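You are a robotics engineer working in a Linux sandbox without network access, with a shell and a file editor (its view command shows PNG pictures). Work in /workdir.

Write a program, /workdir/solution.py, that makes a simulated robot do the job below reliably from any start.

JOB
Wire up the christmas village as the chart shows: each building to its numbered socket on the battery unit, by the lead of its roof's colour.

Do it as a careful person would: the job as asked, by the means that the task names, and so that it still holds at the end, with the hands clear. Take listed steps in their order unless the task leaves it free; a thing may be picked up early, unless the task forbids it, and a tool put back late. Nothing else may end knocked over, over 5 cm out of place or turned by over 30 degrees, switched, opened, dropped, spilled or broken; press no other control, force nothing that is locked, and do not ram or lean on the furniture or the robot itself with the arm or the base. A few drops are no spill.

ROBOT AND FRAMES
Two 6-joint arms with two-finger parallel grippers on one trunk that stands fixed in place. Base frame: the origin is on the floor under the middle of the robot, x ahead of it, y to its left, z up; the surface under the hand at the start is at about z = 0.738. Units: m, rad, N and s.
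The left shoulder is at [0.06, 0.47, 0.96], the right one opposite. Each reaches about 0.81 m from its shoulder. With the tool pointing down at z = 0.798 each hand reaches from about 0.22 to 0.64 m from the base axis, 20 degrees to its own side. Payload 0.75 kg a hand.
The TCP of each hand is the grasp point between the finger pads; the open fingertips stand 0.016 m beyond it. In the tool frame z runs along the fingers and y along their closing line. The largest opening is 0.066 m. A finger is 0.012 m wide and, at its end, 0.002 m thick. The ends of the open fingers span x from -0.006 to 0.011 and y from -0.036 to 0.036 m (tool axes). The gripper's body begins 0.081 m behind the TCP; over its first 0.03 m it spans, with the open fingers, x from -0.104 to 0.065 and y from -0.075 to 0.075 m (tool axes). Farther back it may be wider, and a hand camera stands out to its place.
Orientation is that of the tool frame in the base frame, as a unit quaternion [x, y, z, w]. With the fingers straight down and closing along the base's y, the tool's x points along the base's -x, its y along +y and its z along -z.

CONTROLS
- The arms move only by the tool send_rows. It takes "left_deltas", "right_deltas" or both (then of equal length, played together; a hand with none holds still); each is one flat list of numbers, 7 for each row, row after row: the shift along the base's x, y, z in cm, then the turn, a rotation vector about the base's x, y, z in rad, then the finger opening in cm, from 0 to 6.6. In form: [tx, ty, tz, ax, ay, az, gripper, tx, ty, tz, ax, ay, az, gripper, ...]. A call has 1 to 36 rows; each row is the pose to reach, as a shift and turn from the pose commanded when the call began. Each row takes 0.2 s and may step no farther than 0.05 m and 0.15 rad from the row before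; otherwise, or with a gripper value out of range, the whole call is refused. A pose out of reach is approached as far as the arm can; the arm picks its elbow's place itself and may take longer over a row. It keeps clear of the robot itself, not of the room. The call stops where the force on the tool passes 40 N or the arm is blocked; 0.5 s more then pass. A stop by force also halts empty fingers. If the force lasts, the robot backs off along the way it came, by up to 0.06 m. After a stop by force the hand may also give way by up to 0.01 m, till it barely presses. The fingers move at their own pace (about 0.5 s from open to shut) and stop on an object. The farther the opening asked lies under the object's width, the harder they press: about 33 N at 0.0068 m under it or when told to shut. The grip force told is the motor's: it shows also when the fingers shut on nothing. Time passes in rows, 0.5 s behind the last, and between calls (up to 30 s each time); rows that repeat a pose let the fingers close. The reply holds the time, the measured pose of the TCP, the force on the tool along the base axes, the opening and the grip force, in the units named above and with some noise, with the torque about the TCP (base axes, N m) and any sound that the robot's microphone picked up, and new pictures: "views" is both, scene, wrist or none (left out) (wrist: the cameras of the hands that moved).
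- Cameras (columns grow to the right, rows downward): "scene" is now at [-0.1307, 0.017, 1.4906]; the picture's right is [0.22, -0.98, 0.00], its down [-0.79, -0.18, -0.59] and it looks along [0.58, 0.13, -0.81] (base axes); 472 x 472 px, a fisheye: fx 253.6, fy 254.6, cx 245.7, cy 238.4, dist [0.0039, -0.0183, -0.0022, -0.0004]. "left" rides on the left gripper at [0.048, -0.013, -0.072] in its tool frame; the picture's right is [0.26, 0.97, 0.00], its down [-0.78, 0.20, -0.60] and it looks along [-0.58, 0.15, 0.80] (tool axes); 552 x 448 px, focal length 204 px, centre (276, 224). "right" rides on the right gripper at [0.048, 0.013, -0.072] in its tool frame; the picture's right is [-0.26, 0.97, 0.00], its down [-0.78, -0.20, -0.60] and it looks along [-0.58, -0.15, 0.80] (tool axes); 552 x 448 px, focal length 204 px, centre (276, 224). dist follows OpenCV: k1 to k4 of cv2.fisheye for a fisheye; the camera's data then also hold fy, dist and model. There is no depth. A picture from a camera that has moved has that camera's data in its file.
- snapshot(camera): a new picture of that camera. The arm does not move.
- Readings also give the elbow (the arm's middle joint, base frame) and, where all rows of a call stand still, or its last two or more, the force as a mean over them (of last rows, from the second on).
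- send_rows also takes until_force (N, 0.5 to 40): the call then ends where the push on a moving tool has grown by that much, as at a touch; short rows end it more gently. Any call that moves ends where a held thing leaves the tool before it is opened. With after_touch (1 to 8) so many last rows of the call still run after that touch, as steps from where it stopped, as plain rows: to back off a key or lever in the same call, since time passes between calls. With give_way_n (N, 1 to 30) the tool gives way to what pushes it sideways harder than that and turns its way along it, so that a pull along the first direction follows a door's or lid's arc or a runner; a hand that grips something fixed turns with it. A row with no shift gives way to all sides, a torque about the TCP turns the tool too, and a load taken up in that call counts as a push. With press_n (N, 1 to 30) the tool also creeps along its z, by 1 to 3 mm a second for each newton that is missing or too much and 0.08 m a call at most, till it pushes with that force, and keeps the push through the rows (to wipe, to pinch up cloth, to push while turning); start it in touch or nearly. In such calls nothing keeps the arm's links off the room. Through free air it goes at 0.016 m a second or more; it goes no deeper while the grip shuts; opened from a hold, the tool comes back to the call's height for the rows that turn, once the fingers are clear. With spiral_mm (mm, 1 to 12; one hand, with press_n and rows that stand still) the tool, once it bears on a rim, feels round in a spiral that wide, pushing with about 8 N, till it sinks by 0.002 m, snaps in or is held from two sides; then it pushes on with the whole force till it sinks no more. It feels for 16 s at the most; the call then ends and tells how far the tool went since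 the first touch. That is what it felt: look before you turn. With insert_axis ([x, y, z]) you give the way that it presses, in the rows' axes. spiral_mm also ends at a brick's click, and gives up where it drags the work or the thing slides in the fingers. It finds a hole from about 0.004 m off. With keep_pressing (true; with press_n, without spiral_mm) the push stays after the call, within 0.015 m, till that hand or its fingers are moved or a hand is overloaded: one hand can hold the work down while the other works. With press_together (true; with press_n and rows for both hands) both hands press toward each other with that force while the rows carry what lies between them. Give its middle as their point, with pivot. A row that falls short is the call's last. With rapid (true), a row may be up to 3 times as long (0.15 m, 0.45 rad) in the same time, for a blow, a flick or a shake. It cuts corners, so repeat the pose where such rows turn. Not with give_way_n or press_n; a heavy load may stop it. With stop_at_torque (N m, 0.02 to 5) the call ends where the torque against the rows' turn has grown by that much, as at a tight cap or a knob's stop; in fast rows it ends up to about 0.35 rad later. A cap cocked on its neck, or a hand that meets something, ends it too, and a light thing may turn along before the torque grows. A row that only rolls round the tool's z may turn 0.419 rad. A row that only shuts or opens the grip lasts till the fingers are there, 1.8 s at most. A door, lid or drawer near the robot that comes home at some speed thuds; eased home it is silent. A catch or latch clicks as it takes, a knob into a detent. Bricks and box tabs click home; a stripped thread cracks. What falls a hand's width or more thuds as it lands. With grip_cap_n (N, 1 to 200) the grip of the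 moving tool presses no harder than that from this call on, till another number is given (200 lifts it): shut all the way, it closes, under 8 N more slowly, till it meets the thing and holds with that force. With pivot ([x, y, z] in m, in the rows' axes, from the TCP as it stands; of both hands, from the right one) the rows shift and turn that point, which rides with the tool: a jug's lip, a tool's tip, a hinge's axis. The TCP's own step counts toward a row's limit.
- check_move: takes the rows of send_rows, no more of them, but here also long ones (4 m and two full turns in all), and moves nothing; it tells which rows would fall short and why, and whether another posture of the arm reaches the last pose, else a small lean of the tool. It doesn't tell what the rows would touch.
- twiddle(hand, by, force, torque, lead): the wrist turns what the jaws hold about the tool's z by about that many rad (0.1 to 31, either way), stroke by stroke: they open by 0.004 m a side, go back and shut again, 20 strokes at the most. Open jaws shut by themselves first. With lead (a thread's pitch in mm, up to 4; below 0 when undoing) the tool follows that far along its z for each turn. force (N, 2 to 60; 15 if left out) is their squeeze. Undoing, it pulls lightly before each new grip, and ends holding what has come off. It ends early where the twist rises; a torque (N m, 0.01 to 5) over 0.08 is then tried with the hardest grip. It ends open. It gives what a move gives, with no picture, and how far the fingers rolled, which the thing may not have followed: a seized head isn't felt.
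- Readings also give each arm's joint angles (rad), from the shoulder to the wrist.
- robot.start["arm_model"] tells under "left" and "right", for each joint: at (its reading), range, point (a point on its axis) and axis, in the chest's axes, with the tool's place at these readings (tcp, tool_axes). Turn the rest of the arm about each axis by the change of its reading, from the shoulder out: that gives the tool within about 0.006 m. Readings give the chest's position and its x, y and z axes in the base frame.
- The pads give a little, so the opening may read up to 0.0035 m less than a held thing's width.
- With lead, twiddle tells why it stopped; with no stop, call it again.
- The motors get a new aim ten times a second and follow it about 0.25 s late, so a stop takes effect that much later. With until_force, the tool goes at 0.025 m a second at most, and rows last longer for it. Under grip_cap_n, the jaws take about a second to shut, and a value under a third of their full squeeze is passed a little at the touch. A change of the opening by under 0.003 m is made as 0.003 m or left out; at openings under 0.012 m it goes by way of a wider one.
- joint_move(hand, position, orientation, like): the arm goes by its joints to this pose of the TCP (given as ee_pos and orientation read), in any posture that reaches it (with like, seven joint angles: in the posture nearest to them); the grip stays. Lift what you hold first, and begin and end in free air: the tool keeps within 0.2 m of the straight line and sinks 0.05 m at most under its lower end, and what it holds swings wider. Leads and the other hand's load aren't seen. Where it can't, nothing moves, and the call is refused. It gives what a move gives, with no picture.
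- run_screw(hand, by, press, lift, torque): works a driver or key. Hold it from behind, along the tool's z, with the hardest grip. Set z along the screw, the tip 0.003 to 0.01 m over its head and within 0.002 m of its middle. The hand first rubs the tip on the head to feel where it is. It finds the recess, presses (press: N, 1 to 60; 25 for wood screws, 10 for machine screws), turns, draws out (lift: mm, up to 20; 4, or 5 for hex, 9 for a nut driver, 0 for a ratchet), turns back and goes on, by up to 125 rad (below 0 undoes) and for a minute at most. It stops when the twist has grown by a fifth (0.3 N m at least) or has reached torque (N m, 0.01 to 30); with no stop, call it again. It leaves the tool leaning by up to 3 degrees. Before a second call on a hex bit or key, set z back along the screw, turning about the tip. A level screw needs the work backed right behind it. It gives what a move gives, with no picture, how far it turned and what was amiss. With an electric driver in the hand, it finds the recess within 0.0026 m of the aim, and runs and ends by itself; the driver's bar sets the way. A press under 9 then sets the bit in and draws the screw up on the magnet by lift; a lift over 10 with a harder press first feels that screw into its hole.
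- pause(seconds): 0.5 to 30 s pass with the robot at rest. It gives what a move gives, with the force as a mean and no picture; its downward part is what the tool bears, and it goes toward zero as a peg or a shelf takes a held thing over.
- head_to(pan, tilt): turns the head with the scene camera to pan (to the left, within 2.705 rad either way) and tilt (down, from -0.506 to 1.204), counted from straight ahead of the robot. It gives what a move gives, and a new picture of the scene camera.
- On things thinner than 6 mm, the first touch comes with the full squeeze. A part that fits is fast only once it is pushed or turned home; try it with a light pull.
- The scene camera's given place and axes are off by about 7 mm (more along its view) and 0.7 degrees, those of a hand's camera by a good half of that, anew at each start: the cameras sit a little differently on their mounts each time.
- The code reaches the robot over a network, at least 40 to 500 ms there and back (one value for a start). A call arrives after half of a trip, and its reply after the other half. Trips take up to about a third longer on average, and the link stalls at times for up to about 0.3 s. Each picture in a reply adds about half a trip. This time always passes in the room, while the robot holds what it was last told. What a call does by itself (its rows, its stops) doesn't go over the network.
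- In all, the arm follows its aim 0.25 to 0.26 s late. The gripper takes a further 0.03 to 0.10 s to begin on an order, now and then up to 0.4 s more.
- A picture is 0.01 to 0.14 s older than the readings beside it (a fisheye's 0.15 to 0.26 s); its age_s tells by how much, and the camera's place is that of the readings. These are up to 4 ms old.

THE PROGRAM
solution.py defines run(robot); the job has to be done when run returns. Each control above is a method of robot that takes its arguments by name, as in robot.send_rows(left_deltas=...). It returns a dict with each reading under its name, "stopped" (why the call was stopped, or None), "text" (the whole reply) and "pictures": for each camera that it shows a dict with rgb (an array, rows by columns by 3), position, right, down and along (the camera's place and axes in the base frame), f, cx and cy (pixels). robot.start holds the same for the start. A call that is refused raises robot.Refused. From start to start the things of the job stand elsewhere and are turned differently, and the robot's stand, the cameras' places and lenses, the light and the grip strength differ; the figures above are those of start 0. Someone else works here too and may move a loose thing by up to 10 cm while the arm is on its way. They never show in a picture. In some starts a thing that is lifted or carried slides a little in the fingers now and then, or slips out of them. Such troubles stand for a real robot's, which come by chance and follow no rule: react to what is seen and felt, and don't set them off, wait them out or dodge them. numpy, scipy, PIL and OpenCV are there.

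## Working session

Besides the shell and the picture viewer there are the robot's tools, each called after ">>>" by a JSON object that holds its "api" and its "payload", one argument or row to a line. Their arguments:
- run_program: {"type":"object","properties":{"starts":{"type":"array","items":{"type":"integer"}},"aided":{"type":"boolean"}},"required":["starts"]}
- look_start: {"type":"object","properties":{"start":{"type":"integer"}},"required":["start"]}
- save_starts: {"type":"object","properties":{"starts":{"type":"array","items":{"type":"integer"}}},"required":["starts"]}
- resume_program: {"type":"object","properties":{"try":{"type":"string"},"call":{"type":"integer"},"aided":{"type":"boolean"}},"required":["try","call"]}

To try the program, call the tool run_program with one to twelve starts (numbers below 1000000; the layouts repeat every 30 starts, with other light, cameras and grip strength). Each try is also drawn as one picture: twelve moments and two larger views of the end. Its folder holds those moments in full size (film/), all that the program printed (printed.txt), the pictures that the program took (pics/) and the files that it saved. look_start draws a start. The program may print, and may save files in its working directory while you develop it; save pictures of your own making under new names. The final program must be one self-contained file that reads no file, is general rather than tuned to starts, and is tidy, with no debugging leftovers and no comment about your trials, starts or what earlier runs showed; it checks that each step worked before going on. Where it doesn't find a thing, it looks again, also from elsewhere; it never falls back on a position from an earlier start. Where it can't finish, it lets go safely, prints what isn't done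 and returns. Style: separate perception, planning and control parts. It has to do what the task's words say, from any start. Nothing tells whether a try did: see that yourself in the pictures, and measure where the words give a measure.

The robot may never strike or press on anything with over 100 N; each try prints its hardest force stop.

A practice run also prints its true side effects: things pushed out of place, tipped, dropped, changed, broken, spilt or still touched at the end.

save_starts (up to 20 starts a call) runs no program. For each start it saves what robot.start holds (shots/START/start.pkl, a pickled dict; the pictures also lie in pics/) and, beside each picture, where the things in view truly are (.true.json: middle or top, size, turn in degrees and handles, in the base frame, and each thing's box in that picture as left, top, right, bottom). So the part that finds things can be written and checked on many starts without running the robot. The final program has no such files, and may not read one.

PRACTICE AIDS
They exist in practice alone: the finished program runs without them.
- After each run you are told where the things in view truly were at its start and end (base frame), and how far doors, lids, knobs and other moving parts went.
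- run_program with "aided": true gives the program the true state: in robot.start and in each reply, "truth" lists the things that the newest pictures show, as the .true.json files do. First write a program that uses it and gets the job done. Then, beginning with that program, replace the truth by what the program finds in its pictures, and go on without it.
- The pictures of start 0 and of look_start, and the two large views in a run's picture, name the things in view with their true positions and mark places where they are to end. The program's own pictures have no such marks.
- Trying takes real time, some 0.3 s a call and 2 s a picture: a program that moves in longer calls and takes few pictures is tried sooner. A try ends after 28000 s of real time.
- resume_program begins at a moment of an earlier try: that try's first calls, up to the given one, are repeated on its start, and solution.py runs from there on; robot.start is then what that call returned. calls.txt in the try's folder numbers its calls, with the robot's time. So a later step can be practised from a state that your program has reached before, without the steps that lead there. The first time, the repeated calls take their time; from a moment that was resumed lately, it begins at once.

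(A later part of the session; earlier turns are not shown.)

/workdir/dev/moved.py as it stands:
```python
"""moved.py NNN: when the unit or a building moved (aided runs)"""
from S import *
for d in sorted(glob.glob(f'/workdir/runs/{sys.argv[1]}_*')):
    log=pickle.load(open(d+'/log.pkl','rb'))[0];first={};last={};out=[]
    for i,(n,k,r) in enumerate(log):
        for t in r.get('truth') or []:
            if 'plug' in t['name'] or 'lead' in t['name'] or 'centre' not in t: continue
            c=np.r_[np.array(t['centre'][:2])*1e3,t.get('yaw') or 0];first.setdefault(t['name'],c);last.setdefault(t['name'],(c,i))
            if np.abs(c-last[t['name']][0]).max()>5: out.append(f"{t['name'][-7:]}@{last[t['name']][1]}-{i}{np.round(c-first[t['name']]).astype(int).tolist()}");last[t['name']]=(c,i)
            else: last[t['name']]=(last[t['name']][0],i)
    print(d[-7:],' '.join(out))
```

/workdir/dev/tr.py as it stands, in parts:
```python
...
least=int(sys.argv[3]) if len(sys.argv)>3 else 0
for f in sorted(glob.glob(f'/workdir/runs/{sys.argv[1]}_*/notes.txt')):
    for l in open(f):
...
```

>>> {"api": "run_program", "payload": {
  "starts": [32,67,47,48,49,50,51,52,54,55,57,58],
  "aided": true
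}}

```text
start 32: the program ran to its end; ended at 1064 s after 668 calls; force stops 0; side effects: none; picture: runs/027_start32/film.png
truly, at the start (base frame, m): red lead middle [0.239, 0.278, 0.727]; red plug middle [0.289, 0.131, 0.749], turned -151.0 degrees; red plug middle [0.323, 0.15, 0.749], turned -151.0 degrees; blue lead middle [0.423, 0.413, 0.746]; blue plug middle [0.393, 0.272, 0.749], turned 174.0 degrees; blue plug middle [0.431, 0.269, 0.749], turned 176.0 degrees; yellow lead middle [0.494, 0.394, 0.746]; yellow plug middle [0.484, 0.25, 0.749], turned -173.0 degrees; yellow plug middle [0.521, 0.252, 0.75], turned -172.0 degrees; green lead middle [0.327, -0.264, 0.746]; green plug middle [0.305, -0.122, 0.749], turned 2.0 degrees; green plug middle [0.342, -0.121, 0.749], turned 2.0 degrees; orange lead middle [0.47, -0.257, 0.746]; orange plug middle [0.443, -0.115, 0.749], turned 3.0 degrees; orange plug middle [0.481, -0.113, 0.749], turned 3.0 degrees; purple lead middle [0.556, -0.269, 0.746]
truly, at the end (base frame, m): red lead middle [0.492, 0.289, 0.784]; red plug middle [0.469, 0.077, 0.793], turned 83.0 degrees; blue lead middle [0.505, 0.29, 0.795]; blue plug middle [0.483, 0.155, 0.794], turned 60.0 degrees; blue plug middle [0.578, 0.315, 0.775], turned 113.0 degrees; yellow lead middle [0.486, 0.136, 0.807]; yellow plug middle [0.455, -0.002, 0.794], turned 23.0 degrees; yellow plug middle [0.564, 0.162, 0.775], turned 70.0 degrees; green lead middle [0.521, -0.007, 0.817]; green plug middle [0.476, 0.116, 0.793], turned 135.0 degrees; green plug middle [0.612, 0.023, 0.775], turned 54.0 degrees; orange lead middle [0.529, -0.147, 0.787]; orange plug middle [0.448, -0.041, 0.793], turned 147.0 degrees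; orange plug middle [0.604, -0.139, 0.776], turned 102.0 degrees; purple lead middle [0.541, -0.142, 0.79]; purple plug middle [0.626, -0.267, 0.775], turned 65.0 degrees
seated 12

start 67: the program ran to its end; ended at 1366 s after 781 calls; force stops 0; side effects: none; picture: runs/027_start67/film.png
truly, at the start (base frame, m): red lead middle [0.309, 0.245, 0.751]; red plug middle [0.268, 0.091, 0.755], turned 172.0 degrees; red plug middle [0.305, 0.086, 0.755], turned 172.0 degrees; blue lead middle [0.418, 0.304, 0.751]; blue plug middle [0.337, 0.184, 0.755], turned 154.0 degrees; blue plug middle [0.372, 0.167, 0.755], turned 154.0 degrees; yellow lead middle [0.532, 0.305, 0.751]; yellow plug middle [0.48, 0.171, 0.755], turned 166.0 degrees; yellow plug middle [0.516, 0.162, 0.755], turned 166.0 degrees; green lead middle [0.354, -0.14, 0.764]; green plug middle [0.255, -0.043, 0.755], turned 31.0 degrees; green plug middle [0.287, -0.024, 0.755], turned 31.0 degrees; orange lead middle [0.306, -0.343, 0.751]; orange plug middle [0.315, -0.199, 0.755], turned -11.0 degrees; orange plug middle [0.352, -0.206, 0.755], turned -11.0 degrees; purple lead middle [0.449, -0.366, 0.751]
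truly, at the end (base frame, m): red lead middle [0.479, 0.176, 0.794]; red plug middle [0.39, -0.04, 0.799], turned 92.0 degrees; red plug middle [0.607, 0.344, 0.781], turned 108.0 degrees; blue lead middle [0.463, 0.18, 0.793]; blue plug middle [0.385, 0.041, 0.799], turned 85.0 degrees; blue plug middle [0.575, 0.196, 0.781], turned 93.0 degrees; yellow lead middle [0.405, -0.071, 0.831]; yellow plug middle [0.46, -0.025, 0.781], turned 105.0 degrees; yellow plug middle [0.395, -0.119, 0.799], turned 94.0 degrees; green lead middle [0.451, -0.128, 0.825]; green plug middle [0.387, 0.0, 0.799], turned 137.0 degrees; green plug middle [0.575, -0.093, 0.781], turned 111.0 degrees; orange lead middle [0.451, -0.269, 0.797]; orange plug middle [0.398, -0.159, 0.799], turned 133.0 degrees; orange plug middle [0.526, -0.234, 0.781], turned 85.0 degrees; purple lead middle [0.442, -0.264, 0.778]
seated 12

start 47: the program ran to its end; ended at 1149 s after 711 calls; force stops 0; side effects: none; picture: runs/027_start47/film.png
truly, at the start (base frame, m): red lead middle [0.283, 0.269, 0.741]; red plug middle [0.26, 0.112, 0.745], turned 178.0 degrees; red plug middle [0.298, 0.111, 0.744], turned 178.0 degrees; blue lead middle [0.368, 0.165, 0.741]; blue plug middle [0.315, 0.029, 0.744], turned -170.0 degrees; blue plug middle [0.353, 0.035, 0.744], turned -170.0 degrees; yellow lead middle [0.53, 0.251, 0.741]; yellow plug middle [0.485, 0.114, 0.744], turned 169.0 degrees; yellow plug middle [0.521, 0.107, 0.744], turned 169.0 degrees; green lead middle [0.302, -0.266, 0.741]; green plug middle [0.304, -0.121, 0.744], turned -8.0 degrees; green plug middle [0.341, -0.127, 0.744], turned -7.0 degrees; orange lead middle [0.32, -0.433, 0.741];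 orange plug middle [0.364, -0.293, 0.745], turned -28.0 degrees; orange plug middle [0.402, -0.316, 0.744], turned -27.0 degrees; purple lead middle [0.304, -0.355, 0.741]
truly, at the end (base frame, m): red lead middle [0.535, 0.15, 0.779]; red plug middle [0.434, -0.036, 0.789], turned 88.0 degrees; red plug middle [0.642, 0.28, 0.77], turned 42.0 degrees; blue lead middle [0.508, 0.158, 0.786]; blue plug middle [0.436, 0.044, 0.788], turned 81.0 degrees; blue plug middle [0.573, 0.118, 0.771], turned 89.0 degrees; yellow lead middle [0.459, 0.019, 0.793]; yellow plug middle [0.543, -0.001, 0.77], turned 38.0 degrees; yellow plug middle [0.433, -0.116, 0.788], turned 99.0 degrees; green lead middle [0.458, -0.147, 0.809]; green plug middle [0.435, 0.004, 0.788], turned 49.0 degrees; green plug middle [0.535, -0.137, 0.77], turned 88.0 degrees; orange lead middle [0.462, -0.287, 0.779]; orange plug middle [0.539, -0.3, 0.77], turned 83.0 degrees; orange plug middle [0.433, -0.156, 0.789], turned 104.0 degrees; purple lead middle [0.449, -0.284, 0.771]
seated 12

start 48: the program ran to its end; ended at 1078 s after 663 calls; force stops 0; side effects: none; picture: runs/027_start48/film.png
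truly, at the start (base frame, m): red lead middle [0.341, 0.39, 0.742]; red plug middle [0.301, 0.234, 0.746], turned 171.0 degrees; red plug middle [0.345, 0.233, 0.746], turned 178.0 degrees; blue lead middle [0.371, 0.285, 0.742]; blue plug middle [0.285, 0.171, 0.746], turned 158.0 degrees; blue plug middle [0.318, 0.15, 0.746], turned 150.0 degrees; yellow lead middle [0.467, 0.418, 0.742]; yellow plug middle [0.483, 0.275, 0.746], turned -166.0 degrees; yellow plug middle [0.519, 0.284, 0.746], turned -166.0 degrees; green lead middle [0.282, -0.251, 0.742]; green plug middle [0.276, -0.107, 0.746], turned -5.0 degrees; green plug middle [0.314, -0.11, 0.746], turned -5.0 degrees; orange lead middle [0.422, -0.319, 0.742]; orange plug middle [0.4, -0.177, 0.746], turned 1.0 degrees; orange plug middle [0.438, -0.176, 0.746], turned 1.0 degrees; purple lead middle [0.501, -0.26, 0.742]
truly, at the end (base frame, m): red lead middle [0.474, 0.287, 0.785]; red plug middle [0.426, 0.083, 0.789], turned 89.0 degrees; blue lead middle [0.484, 0.301, 0.777]; blue plug middle [0.433, 0.163, 0.789], turned 92.0 degrees; blue plug middle [0.585, 0.289, 0.771], turned 97.0 degrees; yellow lead middle [0.494, 0.122, 0.799]; yellow plug middle [0.419, 0.003, 0.789], turned 30.0 degrees; yellow plug middle [0.534, 0.134, 0.771], turned 31.0 degrees; green lead middle [0.471, -0.018, 0.821]; green plug middle [0.43, 0.122, 0.79], turned 145.0 degrees; green plug middle [0.581, -0.029, 0.771], turned 112.0 degrees; orange lead middle [0.499, -0.176, 0.789]; orange plug middle [0.415, -0.037, 0.79], turned 89.0 degrees; orange plug middle [0.571, -0.152, 0.771], turned 93.0 degrees; purple lead middle [0.496, -0.146, 0.779]; purple plug middle [0.584, -0.297, 0.771], turned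 67.0 degrees
seated 12

start 49: the program ran to its end; ended at 1240 s after 774 calls; force stops 0; side effects: none; picture: runs/027_start49/film.png
truly, at the start (base frame, m): red lead middle [0.276, 0.247, 0.749]; red plug middle [0.267, 0.089, 0.753], turned -177.0 degrees; red plug middle [0.305, 0.091, 0.753], turned -176.0 degrees; blue lead middle [0.337, 0.319, 0.749]; blue plug middle [0.34, 0.175, 0.753], turned -171.0 degrees; blue plug middle [0.378, 0.181, 0.753], turned -171.0 degrees; yellow lead middle [0.45, 0.281, 0.749]; yellow plug middle [0.43, 0.138, 0.753], turned 179.0 degrees; yellow plug middle [0.466, 0.138, 0.753], turned 179.0 degrees; green lead middle [0.32, -0.275, 0.75]; green plug middle [0.249, -0.15, 0.753], turned 23.0 degrees; green plug middle [0.284, -0.135, 0.753], turned 23.0 degrees; orange lead middle [0.382, -0.362, 0.751]; orange plug middle [0.314, -0.222, 0.753], turned 22.0 degrees; orange plug middle [0.353, -0.236, 0.753], turned 19.0 degrees; purple lead middle [0.396, -0.399, 0.75]
truly, at the end (base frame, m): red lead middle [0.438, 0.2, 0.796]; red plug middle [0.394, -0.009, 0.796], turned 89.0 degrees; red plug middle [0.559, 0.33, 0.778], turned 109.0 degrees; blue lead middle [0.45, 0.19, 0.797]; blue plug middle [0.391, 0.071, 0.797], turned 71.0 degrees; blue plug middle [0.521, 0.179, 0.779], turned 98.0 degrees; yellow lead middle [0.46, 0.025, 0.814]; yellow plug middle [0.397, -0.089, 0.796], turned 31.0 degrees; yellow plug middle [0.531, 0.027, 0.778], turned 77.0 degrees; green lead middle [0.419, -0.081, 0.809]; green plug middle [0.517, -0.114, 0.779], turned 111.0 degrees; green plug middle [0.393, 0.031, 0.797], turned 77.0 degrees; orange lead middle [0.411, -0.122, 0.808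]; orange plug middle [0.398, -0.128, 0.796], turned -126.0 degrees; orange plug middle [0.496, -0.217, 0.778], turned 87.0 degrees; purple lead middle [0.386, -0.108, 0.813]
seated 12

start 50: the program ran to its end; ended at 1236 s after 709 calls; force stops 0; side effects: none; picture: runs/027_start50/film.png
truly, at the start (base frame, m): red lead middle [0.425, 0.209, 0.741]; red plug middle [0.325, 0.084, 0.744], turned 150.0 degrees; red plug middle [0.359, 0.066, 0.744], turned 148.0 degrees; blue lead middle [0.414, 0.298, 0.741]; blue plug middle [0.391, 0.154, 0.745], turned 175.0 degrees; blue plug middle [0.431, 0.155, 0.744], turned 175.0 degrees; yellow lead middle [0.487, 0.282, 0.741]; yellow plug middle [0.486, 0.138, 0.744], turned -174.0 degrees; yellow plug middle [0.523, 0.143, 0.744], turned -173.0 degrees; green lead middle [0.286, -0.284, 0.738]; green plug middle [0.347, -0.153, 0.744], turned -33.0 degrees; green plug middle [0.378, -0.174, 0.744], turned -33.0 degrees; orange lead middle [0.402, -0.39, 0.74]; orange plug middle [0.418, -0.247, 0.744], turned -14.0 degrees; orange plug middle [0.455, -0.256, 0.744], turned -14.0 degrees; purple lead middle [0.503, -0.434, 0.74]
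truly, at the end (base frame, m): red lead middle [0.505, 0.138, 0.795]; red plug middle [0.486, -0.023, 0.788], turned -77.0 degrees; blue lead middle [0.519, 0.136, 0.79]; blue plug middle [0.498, 0.057, 0.788], turned 47.0 degrees; blue plug middle [0.582, 0.176, 0.77], turned 104.0 degrees; yellow lead middle [0.513, 0.037, 0.796]; yellow plug middle [0.597, 0.047, 0.77], turned 95.0 degrees; yellow plug middle [0.474, -0.101, 0.788], turned 71.0 degrees; green lead middle [0.513, -0.128, 0.815]; green plug middle [0.492, 0.017, 0.789], turned 115.0 degrees; green plug middle [0.612, -0.112, 0.77], turned 105.0 degrees; orange lead middle [0.521, -0.274, 0.79]; orange plug middle [0.468, -0.141, 0.788], turned 124.0 degrees; orange plug middle [0.609, -0.279, 0.77], turned 83.0 degrees; purple lead middle [0.528, -0.268, 0.766]; purple plug middle [0.479, -0.062, 0.788], turned 94.0 degrees
seated 12

start 51: the program ran to its end; ended at 1653 s after 954 calls; force stops 0; side effects: none; picture: runs/027_start51/film.png
truly, at the start (base frame, m): red lead middle [0.32, 0.358, 0.748]; red plug middle [0.287, 0.202, 0.752], turned 174.0 degrees; red plug middle [0.322, 0.199, 0.752], turned 180.0 degrees; blue lead middle [0.369, 0.24, 0.748]; blue plug middle [0.343, 0.1, 0.752], turned 171.0 degrees; blue plug middle [0.38, 0.096, 0.752], turned -177.0 degrees; yellow lead middle [0.531, 0.368, 0.748]; yellow plug middle [0.481, 0.233, 0.752], turned 167.0 degrees; yellow plug middle [0.517, 0.225, 0.752], turned 167.0 degrees; green lead middle [0.417, -0.261, 0.751]; green plug middle [0.342, -0.143, 0.752], turned 24.0 degrees; green plug middle [0.376, -0.128, 0.752], turned 24.0 degrees; orange lead middle [0.388, -0.334, 0.748]; orange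 plug middle [0.405, -0.191, 0.752], turned -14.0 degrees; orange plug middle [0.441, -0.2, 0.752], turned -14.0 degrees; purple lead middle [0.501, -0.371, 0.748]
truly, at the end (base frame, m): red lead middle [0.554, 0.2, 0.794]; red plug middle [0.479, 0.03, 0.796], turned 80.0 degrees; blue lead middle [0.509, 0.077, 0.82]; blue plug middle [0.492, 0.108, 0.796], turned 87.0 degrees; yellow lead middle [0.494, 0.045, 0.815]; yellow plug middle [0.465, -0.049, 0.796], turned 116.0 degrees; green lead middle [0.525, -0.078, 0.791]; green plug middle [0.609, -0.077, 0.779], turned 115.0 degrees; green plug middle [0.486, 0.068, 0.795], turned 66.0 degrees; orange lead middle [0.491, -0.17, 0.776]; orange plug middle [0.459, -0.089, 0.795], turned 74.0 degrees; purple lead middle [0.496, -0.214, 0.773]; purple plug middle [0.472, -0.01, 0.796], turned 99.0 degrees; model mill middle [0.621, -0.367, 0.81], turned -113.0 degrees
seated 12

start 52: the program ran to its end; ended at 2434 s after 1205 calls; force stops 1, the hardest at 42 N; side effects: none; picture: runs/027_start52/film.png
truly, at the start (base frame, m): red lead middle [0.315, 0.31, 0.733]; red plug middle [0.27, 0.157, 0.737], turned 170.0 degrees; red plug middle [0.307, 0.151, 0.737], turned 170.0 degrees; blue lead middle [0.438, 0.387, 0.733]; blue plug middle [0.387, 0.252, 0.737], turned 167.0 degrees; blue plug middle [0.425, 0.245, 0.737], turned 170.0 degrees; yellow lead middle [0.493, 0.371, 0.733]; yellow plug middle [0.485, 0.227, 0.737], turned 180.0 degrees; yellow plug middle [0.523, 0.231, 0.737], turned -175.0 degrees; green lead middle [0.239, -0.328, 0.733]; green plug middle [0.246, -0.184, 0.737], turned -10.0 degrees; green plug middle [0.282, -0.191, 0.737], turned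 -10.0 degrees; orange lead middle [0.272, -0.23, 0.733]; orange plug middle [0.272, -0.086, 0.737], turned -8.0 degrees; orange plug middle [0.31, -0.091, 0.737], turned -8.0 degrees; purple lead middle [0.412, -0.362, 0.733]
truly, at the end (base frame, m): red lead middle [0.385, 0.09, 0.794]; red plug middle [0.481, 0.161, 0.763], turned 134.0 degrees; red plug middle [0.385, 0.042, 0.781], turned 66.0 degrees; blue lead middle [0.468, 0.137, 0.785]; blue plug middle [0.416, 0.115, 0.781], turned 50.0 degrees; blue plug middle [0.583, 0.189, 0.763], turned 103.0 degrees; yellow lead middle [0.44, 0.005, 0.789]; yellow plug middle [0.564, 0.088, 0.763], turned -132.0 degrees; yellow plug middle [0.389, -0.218, 0.737], turned 23.0 degrees; green lead middle [0.427, -0.038, 0.78]; green plug middle [0.401, 0.079, 0.78], turned 91.0 degrees; green plug middle [0.581, -0.033, 0.762], turned 111.0 degrees; orange lead middle [0.417, -0.207, 0.776]; purple lead middle [0.445, -0.121, 0.787]; model mill middle [0.576, -0.348, 0.795], turned -97.0 degrees; model bakery middle [0.487, 0.201, 0.786], turned -10.0 degrees
seated 11

start 54: the program ran to its end; ended at 1437 s after 772 calls; force stops 0; side effects: none; picture: runs/027_start54/film.png
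truly, at the start (base frame, m): red lead middle [0.426, 0.205, 0.737]; red plug middle [0.329, 0.078, 0.739], turned 150.0 degrees; red plug middle [0.362, 0.061, 0.739], turned 147.0 degrees; blue lead middle [0.387, 0.191, 0.735]; blue plug middle [0.404, 0.049, 0.739], turned -165.0 degrees; blue plug middle [0.442, 0.058, 0.739], turned -166.0 degrees; yellow lead middle [0.532, 0.236, 0.735]; yellow plug middle [0.492, 0.097, 0.739], turned 171.0 degrees; yellow plug middle [0.529, 0.092, 0.739], turned 171.0 degrees; green lead middle [0.334, -0.326, 0.735]; green plug middle [0.264, -0.201, 0.739], turned 24.0 degrees; green plug middle [0.298, -0.187, 0.739], turned 24.0 degrees; orange lead middle [0.358, -0.449, 0.736]; orange plug middle [0.362, -0.301, 0.739], turned -9.0 degrees; orange plug middle [0.402, -0.317, 0.739], turned -3.0 degrees; purple lead middle [0.484, -0.473, 0.735]
truly, at the end (base frame, m): red lead middle [0.525, 0.079, 0.782]; red plug middle [0.446, -0.113, 0.783], turned 7.0 degrees; blue lead middle [0.5, 0.095, 0.775]; blue plug middle [0.436, -0.033, 0.783], turned 76.0 degrees; yellow lead middle [0.486, -0.065, 0.79]; yellow plug middle [0.456, -0.191, 0.783], turned 99.0 degrees; yellow plug middle [0.598, -0.082, 0.766], turned 113.0 degrees; green lead middle [0.463, -0.222, 0.785]; green plug middle [0.441, -0.073, 0.783], turned 104.0 degrees; green plug middle [0.572, -0.226, 0.765], turned 37.0 degrees; orange lead middle [0.49, -0.363, 0.778]; orange plug middle [0.461, -0.231, 0.784], turned 95.0 degrees; orange plug middle [0.568, -0.352, 0.765], turned 72.0 degrees; purple lead middle [0.506, -0.357, 0.77]; purple plug middle [0.451, -0.152, 0.784], turned 86.0 degrees; purple plug middle [0.571, -0.502, 0.765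], turned 122.0 degrees
seated 12

start 55: the program ran to its end; ended at 3842 s after 2195 calls; force stops 1, the hardest at 52 N; side effects: village mill tipped; picture: runs/027_start55/film.png
truly, at the start (base frame, m): red lead middle [0.388, 0.139, 0.748]; red plug middle [0.356, -0.018, 0.75], turned -179.0 degrees; red plug middle [0.393, -0.017, 0.751], turned -179.0 degrees; blue lead middle [0.433, 0.204, 0.747]; blue plug middle [0.357, 0.082, 0.75], turned 156.0 degrees; blue plug middle [0.392, 0.066, 0.751], turned 156.0 degrees; yellow lead middle [0.534, 0.306, 0.747]; yellow plug middle [0.506, 0.165, 0.75], turned 176.0 degrees; yellow plug middle [0.542, 0.162, 0.75], turned 176.0 degrees; green lead middle [0.312, -0.334, 0.747]; green plug middle [0.342, -0.197, 0.75], turned -18.0 degrees; green plug middle [0.377, -0.208, 0.75], turned -18.0 degrees; orange lead middle [0.361, -0.418, 0.747]; orange plug middle [0.359, -0.274, 0.75], turned -7.0 degrees; orange plug middle [0.397, -0.278, 0.75], turned -7.0 degrees; purple lead middle [0.481, -0.378, 0.747]
truly, at the end (base frame, m): red lead middle [0.625, 0.257, 0.771]; red plug middle [0.588, 0.121, 0.756], turned 92.0 degrees; blue lead middle [0.596, 0.208, 0.765]; blue plug middle [0.541, 0.113, 0.752], turned -66.0 degrees; blue plug middle [0.633, 0.135, 0.776], turned 74.0 degrees; yellow lead middle [0.543, 0.08, 0.782]; yellow plug middle [0.556, 0.217, 0.751], turned -153.0 degrees; yellow plug middle [0.605, 0.005, 0.781], turned 50.0 degrees; green lead middle [0.537, -0.275, 0.808]; orange lead middle [0.476, -0.394, 0.783]; orange plug middle [0.322, -0.491, 0.795], turned 111.0 degrees; purple lead middle [0.5, -0.331, 0.787]; purple plug middle [0.436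, -0.5, 0.751], turned -174.0 degrees; battery unit middle [0.339, -0.392, 0.763], turned -102.0 degrees; model mill middle [0.477, -0.304, 0.806], turned 111.0 degrees
seated 8

start 57: the program ran to its end; ended at 1135 s after 690 calls; force stops 0; side effects: none; picture: runs/027_start57/film.png
truly, at the start (base frame, m): red lead middle [0.23, 0.301, 0.723]; red plug middle [0.24, 0.147, 0.751], turned 16.0 degrees; red plug middle [0.279, 0.158, 0.751], turned -165.0 degrees; blue lead middle [0.377, 0.348, 0.747]; blue plug middle [0.38, 0.204, 0.75], turned -171.0 degrees; blue plug middle [0.418, 0.21, 0.75], turned -171.0 degrees; yellow lead middle [0.5, 0.372, 0.747]; yellow plug middle [0.458, 0.236, 0.75], turned 164.0 degrees; yellow plug middle [0.492, 0.226, 0.75], turned 164.0 degrees; green lead middle [0.246, -0.275, 0.747]; green plug middle [0.235, -0.129, 0.75], turned -4.0 degrees; green plug middle [0.273, -0.136, 0.751], turned -4.0 degrees; orange lead middle [0.282, -0.19, 0.747]; orange plug middle [0.325, -0.052, 0.75], turned -25.0 degrees; orange plug middle [0.359, -0.068, 0.75], turned -25.0 degrees; purple lead middle [0.337, -0.3, 0.747]
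truly, at the end (base frame, m): red lead middle [0.482, 0.242, 0.789]; red plug middle [0.447, 0.034, 0.794], turned 90.0 degrees; red plug middle [0.561, 0.389, 0.777], turned -27.0 degrees; blue lead middle [0.494, 0.238, 0.795]; blue plug middle [0.452, 0.114, 0.794], turned 62.0 degrees; blue plug middle [0.566, 0.247, 0.777], turned 89.0 degrees; yellow lead middle [0.471, 0.098, 0.8]; yellow plug middle [0.561, 0.101, 0.776], turned 87.0 degrees; yellow plug middle [0.443, -0.046, 0.794], turned 89.0 degrees; green lead middle [0.502, -0.063, 0.8]; green plug middle [0.45, 0.074, 0.794], turned 120.0 degrees; green plug middle [0.555, -0.037, 0.776], turned 85.0 degrees; orange lead middle [0.482, -0.142, 0.787]; orange plug middle [0.541, -0.206, 0.778], turned -67.0 degrees; orange plug middle [0.44, -0.086, 0.794], turned -54.0 degrees; purple lead middle [0.491, -0.209, 0.775]
seated 12

start 58: the program ran to its end; ended at 5135 s after 2821 calls; force stops 2, the hardest at 51 N; side effects: village orange lead a on the floor; village orange lead b on the floor; picture: runs/027_start58/film.png
truly, at the start (base frame, m): red lead middle [0.376, 0.36, 0.741]; red plug middle [0.358, 0.202, 0.745], turned -180.0 degrees; red plug middle [0.396, 0.202, 0.745], turned -180.0 degrees; blue lead middle [0.476, 0.314, 0.742]; blue plug middle [0.429, 0.172, 0.745], turned 168.0 degrees; blue plug middle [0.471, 0.177, 0.745], turned 176.0 degrees; yellow lead middle [0.523, 0.291, 0.741]; yellow plug middle [0.516, 0.147, 0.745], turned -176.0 degrees; yellow plug middle [0.553, 0.15, 0.745], turned -176.0 degrees; green lead middle [0.308, -0.357, 0.741]; green plug middle [0.273, -0.217, 0.745], turned 7.0 degrees; green plug middle [0.31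, -0.212, 0.745], turned 7.0 degrees; orange lead middle [0.357, -0.25, 0.741]; orange plug middle [0.342, -0.107, 0.745], turned -2.0 degrees; orange plug middle [0.38, -0.108, 0.745], turned -2.0 degrees; purple lead middle [0.506, -0.423, 0.741]
truly, at the end (base frame, m): red lead middle [0.528, 0.191, 0.759]; red plug middle [0.428, 0.171, 0.745], turned 169.0 degrees; blue lead middle [0.601, 0.283, 0.749]; blue plug middle [0.621, 0.176, 0.764], turned 128.0 degrees; blue plug middle [0.62, 0.159, 0.763], turned 134.0 degrees; yellow lead middle [0.497, -0.036, 0.773]; yellow plug middle [0.369, -0.214, 0.746], turned -11.0 degrees; yellow plug middle [0.606, 0.035, 0.77], turned 73.0 degrees; green lead middle [0.483, -0.054, 0.773]; green plug middle [0.613, -0.099, 0.77], turned 98.0 degrees; orange plug middle [0.198, -0.166, 0.005], turned -14.0 degrees; orange plug middle [0.173, -0.365, 0.005], turned -30.0 degrees; purple lead middle [0.442, -0.201, 0.78]; purple plug middle [0.329, -0.162, 0.789], turned 51.0 degrees; model mill middle [0.588, -0.374, 0.803], turned -109.0 degrees
seated 6
```

```bash
cd /workdir/dev && cat > sum.py <<'E'
"""sum.py NNN: setbacks and insertion figures of a run"""
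import glob,sys,re
for f in sorted(glob.glob(f'/workdir/runs/{sys.argv[1]}_*/notes.txt')):
    homes=[];ev=[];n=dict(SHOVEL=0,INSPECT=0);end=''
    for l in open(f):
        c=l.split()[0][1:] if l.strip() else ''
        if re.search('SETBACK|TROUBLE|FAILED|CRASH|LAY|MOVED|UNDONE|SHOULDER|ENTER False',l): ev.append(c+' '+re.sub(r' lead at the| the |battery |Plug\(colour=',' ',l.split(']',1)[-1].strip())[:12 if 'LAY' in l or 'ENTER' in l else 70])
        for k in n: n[k]+=k in l
        if 'HOME' in l: w=l.split('HOME')[1].split();homes.append(w[1] if w[0]=='True' else f'NO@{c}')
        if ' real ' in l: end=l.strip()
    print('==',f.split('/')[3][4:],end,n,'home:',' '.join(homes));ev and print('    '+' | '.join(ev)[:900])
E
python3 sum.py 027; python3 moved.py 027
```

```text
== start32 [668 None] real 1263 cpu 70 {'SHOVEL': 0, 'INSPECT': 0} home: 17 17 14 17 20 20 20 11 17 14 20 17
    304 LAY right  '
== start47 [711 None] real 1773 cpu 65 {'SHOVEL': 4, 'INSPECT': 0} home: 20 20 26 17 11 11 11 8 11 8 14 14
    342 ENTER False  | 470 LAY left  'y | 561 ENTER False 
== start48 [663 None] real 1387 cpu 62 {'SHOVEL': 3, 'INSPECT': 0} home: 11 14 11 14 11 11 11 20 17 11 23 14
    17 TROUBLE right hand out of reach, approached as far as arm can [-1.1, - | 181 ENTER False  | 280 ENTER False  | 469 ENTER False 
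== start49 [774 None] real 2227 cpu 84 {'SHOVEL': 2, 'INSPECT': 3} home: 20 14 14 20 11 23 14 23 14 14 14 14
    276 LAY right  ' | 305 SETBACK orange   unit fingers did not get orange plug alone | 342 LAY right  ' | 481 ENTER False  | 626 ENTER False 
== start50 [709 None] real 1726 cpu 77 {'SHOVEL': 1, 'INSPECT': 0} home: 17 11 20 17 17 8 14 14 14 26 20 14
    421 LAY left  'y | 513 ENTER False  | 654 LAY left  'r
== start51 [954 None] real 2879 cpu 99 {'SHOVEL': 3, 'INSPECT': 5} home: 14 20 14 14 8 14 17 17 14 14 20 NO@813 20
    237 ENTER False  | 383 ENTER False  | 398 ENTER False  | 412 ENTER False  | 415 SETBACK green   unit pin did not find socket | 417 LAY right  ' | 455 LAY right  ' | 673 ENTER False  | 790 ENTER False  | 817 SHOULDER 0.0 | 822 SHOULDER 0.0 | 827 SETBACK yellow   unit plug did not stay in its socket | 888 LAY right  '
== start52 [1205 None] real 3874 cpu 146 {'SHOVEL': 3, 'INSPECT': 22} home: 11 14 14 20 20 20 23 14 17 20 17 NO@715
    274 ENTER False  | 689 ENTER False  | 719 SHOULDER 0.0 | 724 SHOULDER 0.0 | 729 SETBACK yellow   unit plug did not stay in its socket | 832 SETBACK yellow   unit fingers did not get yellow plug alone | 866 LAY left  'y | 898 TROUBLE stopped in row 9 (left hand): force on tool passed its limit a | 898 SETBACK yellow   unit left arm did not arrive: stopped in row 9 (left  | 951 SETBACK yellow   unit socket is not to be seen | 953 LAY left  'y | 987 SETBACK yellow   unit fingers did not get yellow plug alone | 1134 LAY right  ' | 1165 LAY right  ' | 1198 SETBACK yellow   unit fingers did not get yellow plug alone
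== start54 [772 None] real 1952 cpu 75 {'SHOVEL': 0, 'INSPECT': 0} home: 14 17 20 11 17 17 8 29 20 17 14 23
    186 ENTER False  | 242 ENTER False  | 412 LAY left  'y | 461 ENTER False  | 498 LAY left  'y | 594 ENTER False  | 746 ENTER False 
== start55 [2195 None] real 4677 cpu 377 {'SHOVEL': 1, 'INSPECT': 62} home: 17 11 14 14 11 NO@653 NO@809 17 29
    237 ENTER False  | 298 ENTER False  | 354 ENTER False  | 479 SETBACK green   unit socket is not to be seen | 481 LAY right  ' | 482 TROUBLE stopped in row 19 (right hand): force on tool passed its limit | 482 RECOVERY FAILED right arm did not arrive: stopped in row 19 (right han | 604 SETBACK green   unit no loose green plug was found | 657 SHOULDER 0.0 | 662 SHOULDER 0.0 | 698 SETBACK yellow   unit socket is not to be seen | 700 LAY left  'y | 751 SETBACK yellow   unit socket is not to be seen | 753 LAY right  ' | 813 SHOULDER 0.0011 | 856 SETBACK blue   unit socket is not to be seen | 858 LAY left  'b | 901 MOVED blue   unit | 914 SETBACK blue   unit socket is not to be seen | 916 LAY left  'b | 965 ENTER False  | 1062 SETBACK red   unit plug or its socket is out of reach | 1183 SETBACK red   unit no loose red plug was found | 1286 SETBACK green   unit no loose green plug was found | 1
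== start57 [690 None] real 1521 cpu 75 {'SHOVEL': 2, 'INSPECT': 0} home: 23 20 11 14 17 20 14 14 20 14 14 17
    304 LAY left  'o | 467 LAY left  'y
== start58 [2821 None] real 5213 cpu 528 {'SHOVEL': 0, 'INSPECT': 26} home: 20 14 23 23 NO@976 NO@1058 20
    187 ENTER False  | 287 SETBACK green   unit socket is not to be seen | 289 LAY right  ' | 327 LAY left  'g | 375 SETBACK green   unit socket is not to be seen | 377 LAY left  'g | 484 SETBACK orange  building no loose orange plug was found | 586 SETBACK orange  building no loose orange plug was found | 685 SETBACK orange   unit no loose orange plug was found | 784 SETBACK orange   unit no loose orange plug was found | 862 SETBACK yellow   unit socket is not to be seen | 864 LAY left  'y | 897 LAY right  ' | 901 TROUBLE stopped in row 7 (right hand): force on tool passed its limit  | 901 SETBACK yellow   unit right arm did not arrive: stopped in row 7 (righ | 903 LAY right  ' | 952 ENTER False  | 980 SHOULDER 0.0 | 985 SHOULDER 0.0 | 990 SETBACK blue  building plug did not stay in its socket | 1062 SHOULDER 0.0 | 1067 SHOULDER 0.0 | 1091 SETBACK blue   unit plug or its socket is out of re
== start67 [781 None] real 1898 cpu 79 {'SHOVEL': 6, 'INSPECT': 1} home: 23 17 14 11 14 17 11 14 17 23 14 14
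    326 ENTER False  | 499 LAY left  'y | 532 SETBACK yellow   unit fingers did not get yellow plug alone | 573 MOVED yellow   unit
start32 
start47 
start48 
start49 del inn@463-592[1, 19, -11]
start50 
start51 
start52  bakery@647-739[-203, -145, 98]  church@671-739[0, -29, 18] ry unit@866-867[-40, 7, -16] ry unit@867-868[-65, 12, -28]  bakery@894-924[-191, -155, 89] ry unit@957-958[-74, 9, -33]
start54 
start55 ry unit@374-375[-99, -90, -32] ry unit@375-376[-88, -82, -27] ry unit@376-377[-80, -84, -23] el mill@335-387[-77, 69, -25] del inn@377-387[1, 5, -6] ry unit@377-400[-84, -72, -31] el mill@413-418[-101, 140, -67] ry unit@420-421[-76, -78, -31] el mill@429-430[-86, 174, 277] ry unit@422-437[-183, -382, -37] el mill@431-444[-291, -83, 246] el mill@450-466[-205, 1, 249] el mill@466-467[-152, 226, 282] el mill@468-499[-153, 147, 207] ry unit@447-544[-135, -339, -5] el mill@1162-1163[-146, 150, 214] el mill@1230-1231[-135, 153, 217] el mill@1233-1234[-143, 149, 216] el mill@1320-1321[-132, 153, 217] el mill@1323-1324[-139, 151, 216] el mill@1359-1360[-130, 153, 218] el mill@1362-1363[-139, 156, 211] el mill@1809-1823[-141, 146, 216] el mill@1859-1869[-136, 158, 212] el mill@1928-1929[-130, 156, 216] el mill@1931-1932[-136, 151, 217]
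start57 
start58 ry unit@210-254[-159, -120, -41] ry unit@254-255[-144, -127, -33] ry unit@256-264[-142, -107, -37] el mill@157-337[-34, 31, -21]
start67 cottage@499-500[-52, -7, -17] ry unit@556-573[-23, -47, 14] cottage@513-573[-83, -25, -4] ry unit@573-574[-47, -46, 26] cottage@573-574[-111, -52, 24]
```

```bash
cd /workdir; ls; ls dev src; wc -l src/*.py; cat dev/build.sh; cat dev/tail.py
```

```text
dev
pics
runs
shots
solution.py
src
start0
dev:
S.py
T.png
__pycache__
aims.py
base.py
body.py
build.sh
cal4.pkl
calib.pkl
calib.py
calstudy.py
cam.py
crop.py
db.pkl
e.py
e1.py
e2.py
ed.py
fit.py
hardset.py
kv.py
l017_0.pkl
l017_1.pkl
l017_2.pkl
l017_3.pkl
l019_0.pkl
l019_1.pkl
lab.py
lay.pkl
mkdb.py
mklay.py
mkset.py
mont.py
mont2.py
moved.py
mv.py
note.py
pic.py
plan.py
plugfit.py
pluglab.py
plugset.py
plugshow.py
plugtest.py
push.py
resume.py
set
src_022
st.py
sum.py
t.py
t2.py
tail.py
tr.py
trials.py
v
x1.py
x2.py
x3.py
x4.py

src:
00_header.py
10_geometry.py
20_model.py
30_cameras.py
32_unit.py
33_buildings.py
34_plugs.py
35_sockets.py
40_planning.py
42_grasps.py
50_control.py
55_handling.py
58_survey.py
60_job.py
   17 src/00_header.py
  162 src/10_geometry.py
  164 src/20_model.py
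  212 src/30_cameras.py
   97 src/32_unit.py
   84 src/33_buildings.py
  180 src/34_plugs.py
   51 src/35_sockets.py
  118 src/40_planning.py
  191 src/42_grasps.py
  171 src/50_control.py
  234 src/55_handling.py
  198 src/58_survey.py
   86 src/60_job.py
 1965 total
#!/bin/bash
# build.sh [final]
cd /workdir
python3 - "$@" <<'P'
import glob,sys,re
s="\n\n".join(open(f).read() for f in sorted(glob.glob('src/*.py')))
if 'final' in sys.argv:
    s="".join(l for l in s.splitlines(True) if not re.match(r'\s*(NOTE|KEEP)\(',l))
else: s+=open('dev/tail.py').read()
compile(s,'solution.py','exec');open('solution.py','w').write(s);print(len(s.splitlines()),'lines')
P


# ---- development wrapper ----
import pickle, time, traceback
np.set_printoptions(linewidth=200, suppress=True, precision=4)
cv2.setNumThreads(1)
_LOG, _KEPT, _OUT = [], [], open("notes.txt", "w")
_JOB = []


def NOTE(*a):
    r = _LOG[-1][2]
    print(f"[{len(_LOG) - 1} {r.get('time_s')}]", *a, file=_OUT, flush=True)


def KEEP(kind, view=None, **more):
    job = _JOB[0]
    hand = [h for h, a in job.arms.items() if view is not None and a.calibration is view.calibration]
    _KEPT.append(dict(kind=kind, call=len(_LOG) - 1, hand=hand[0] if hand else "scene",
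                      cal={h: a.calibration.values.copy() for h, a in job.arms.items()}, village=_plain(job.village), **_plain(more)))


def _plain(x):
    if isinstance(x, dict):
    if isinstance(x, set):
    if isinstance(x, (list, tuple)):
        return type(x)(_plain(v) for v in x)
    if type(x).__name__ in ("View", "Arm", "Patch"):
        return None
    if hasattr(x, "__dict__") and not isinstance(x, np.ndarray):
        return {"__class__": type(x).__name__, **_plain(vars(x))}
    return x


class _Spy:
    def __init__(self, robot):
        self._robot, self.start, self.Refused = robot, robot.start, robot.Refused
        _LOG.append(("start", {}, robot.start))

    def __getattr__(self, name):
        def call(**k):
            r = getattr(self._robot, name)(**k)
            _LOG.append((name, k, r))
            if _JOB:
                r["_aim"] = {h: (a.aim.p, a.aim.R) for h, a in _JOB[0].arms.items()}
            return r
        return call


_run, _init = run, Job.__init__


def _spy_init(self, robot):
    _init(self, robot)
    _JOB.append(self)


Job.__init__ = _spy_init


def run(robot):
    t0, c0 = time.time(), time.process_time()
    try:
        _run(_Spy(robot))
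    except Exception:
        NOTE("CRASH", traceback.format_exc())
        print("CRASH", traceback.format_exc()[-120:])
    finally:
        NOTE("real", round(time.time() - t0), "cpu", round(time.process_time() - c0))
        pickle.dump((_LOG, _KEPT), open("log.pkl", "wb"))


import json
_RNG = np.random.default_rng()


def _json(**k):
    return json.dumps(k)


def _tilt(hand):
    r = hand.arm.reply
    return [t["tilt"] for t in r.get("truth") or [] if hand.held and t["name"] == hand.held.colour + " plug" and np.linalg.norm(t["centre"] - hand.arm.pose.p) < .04]
```

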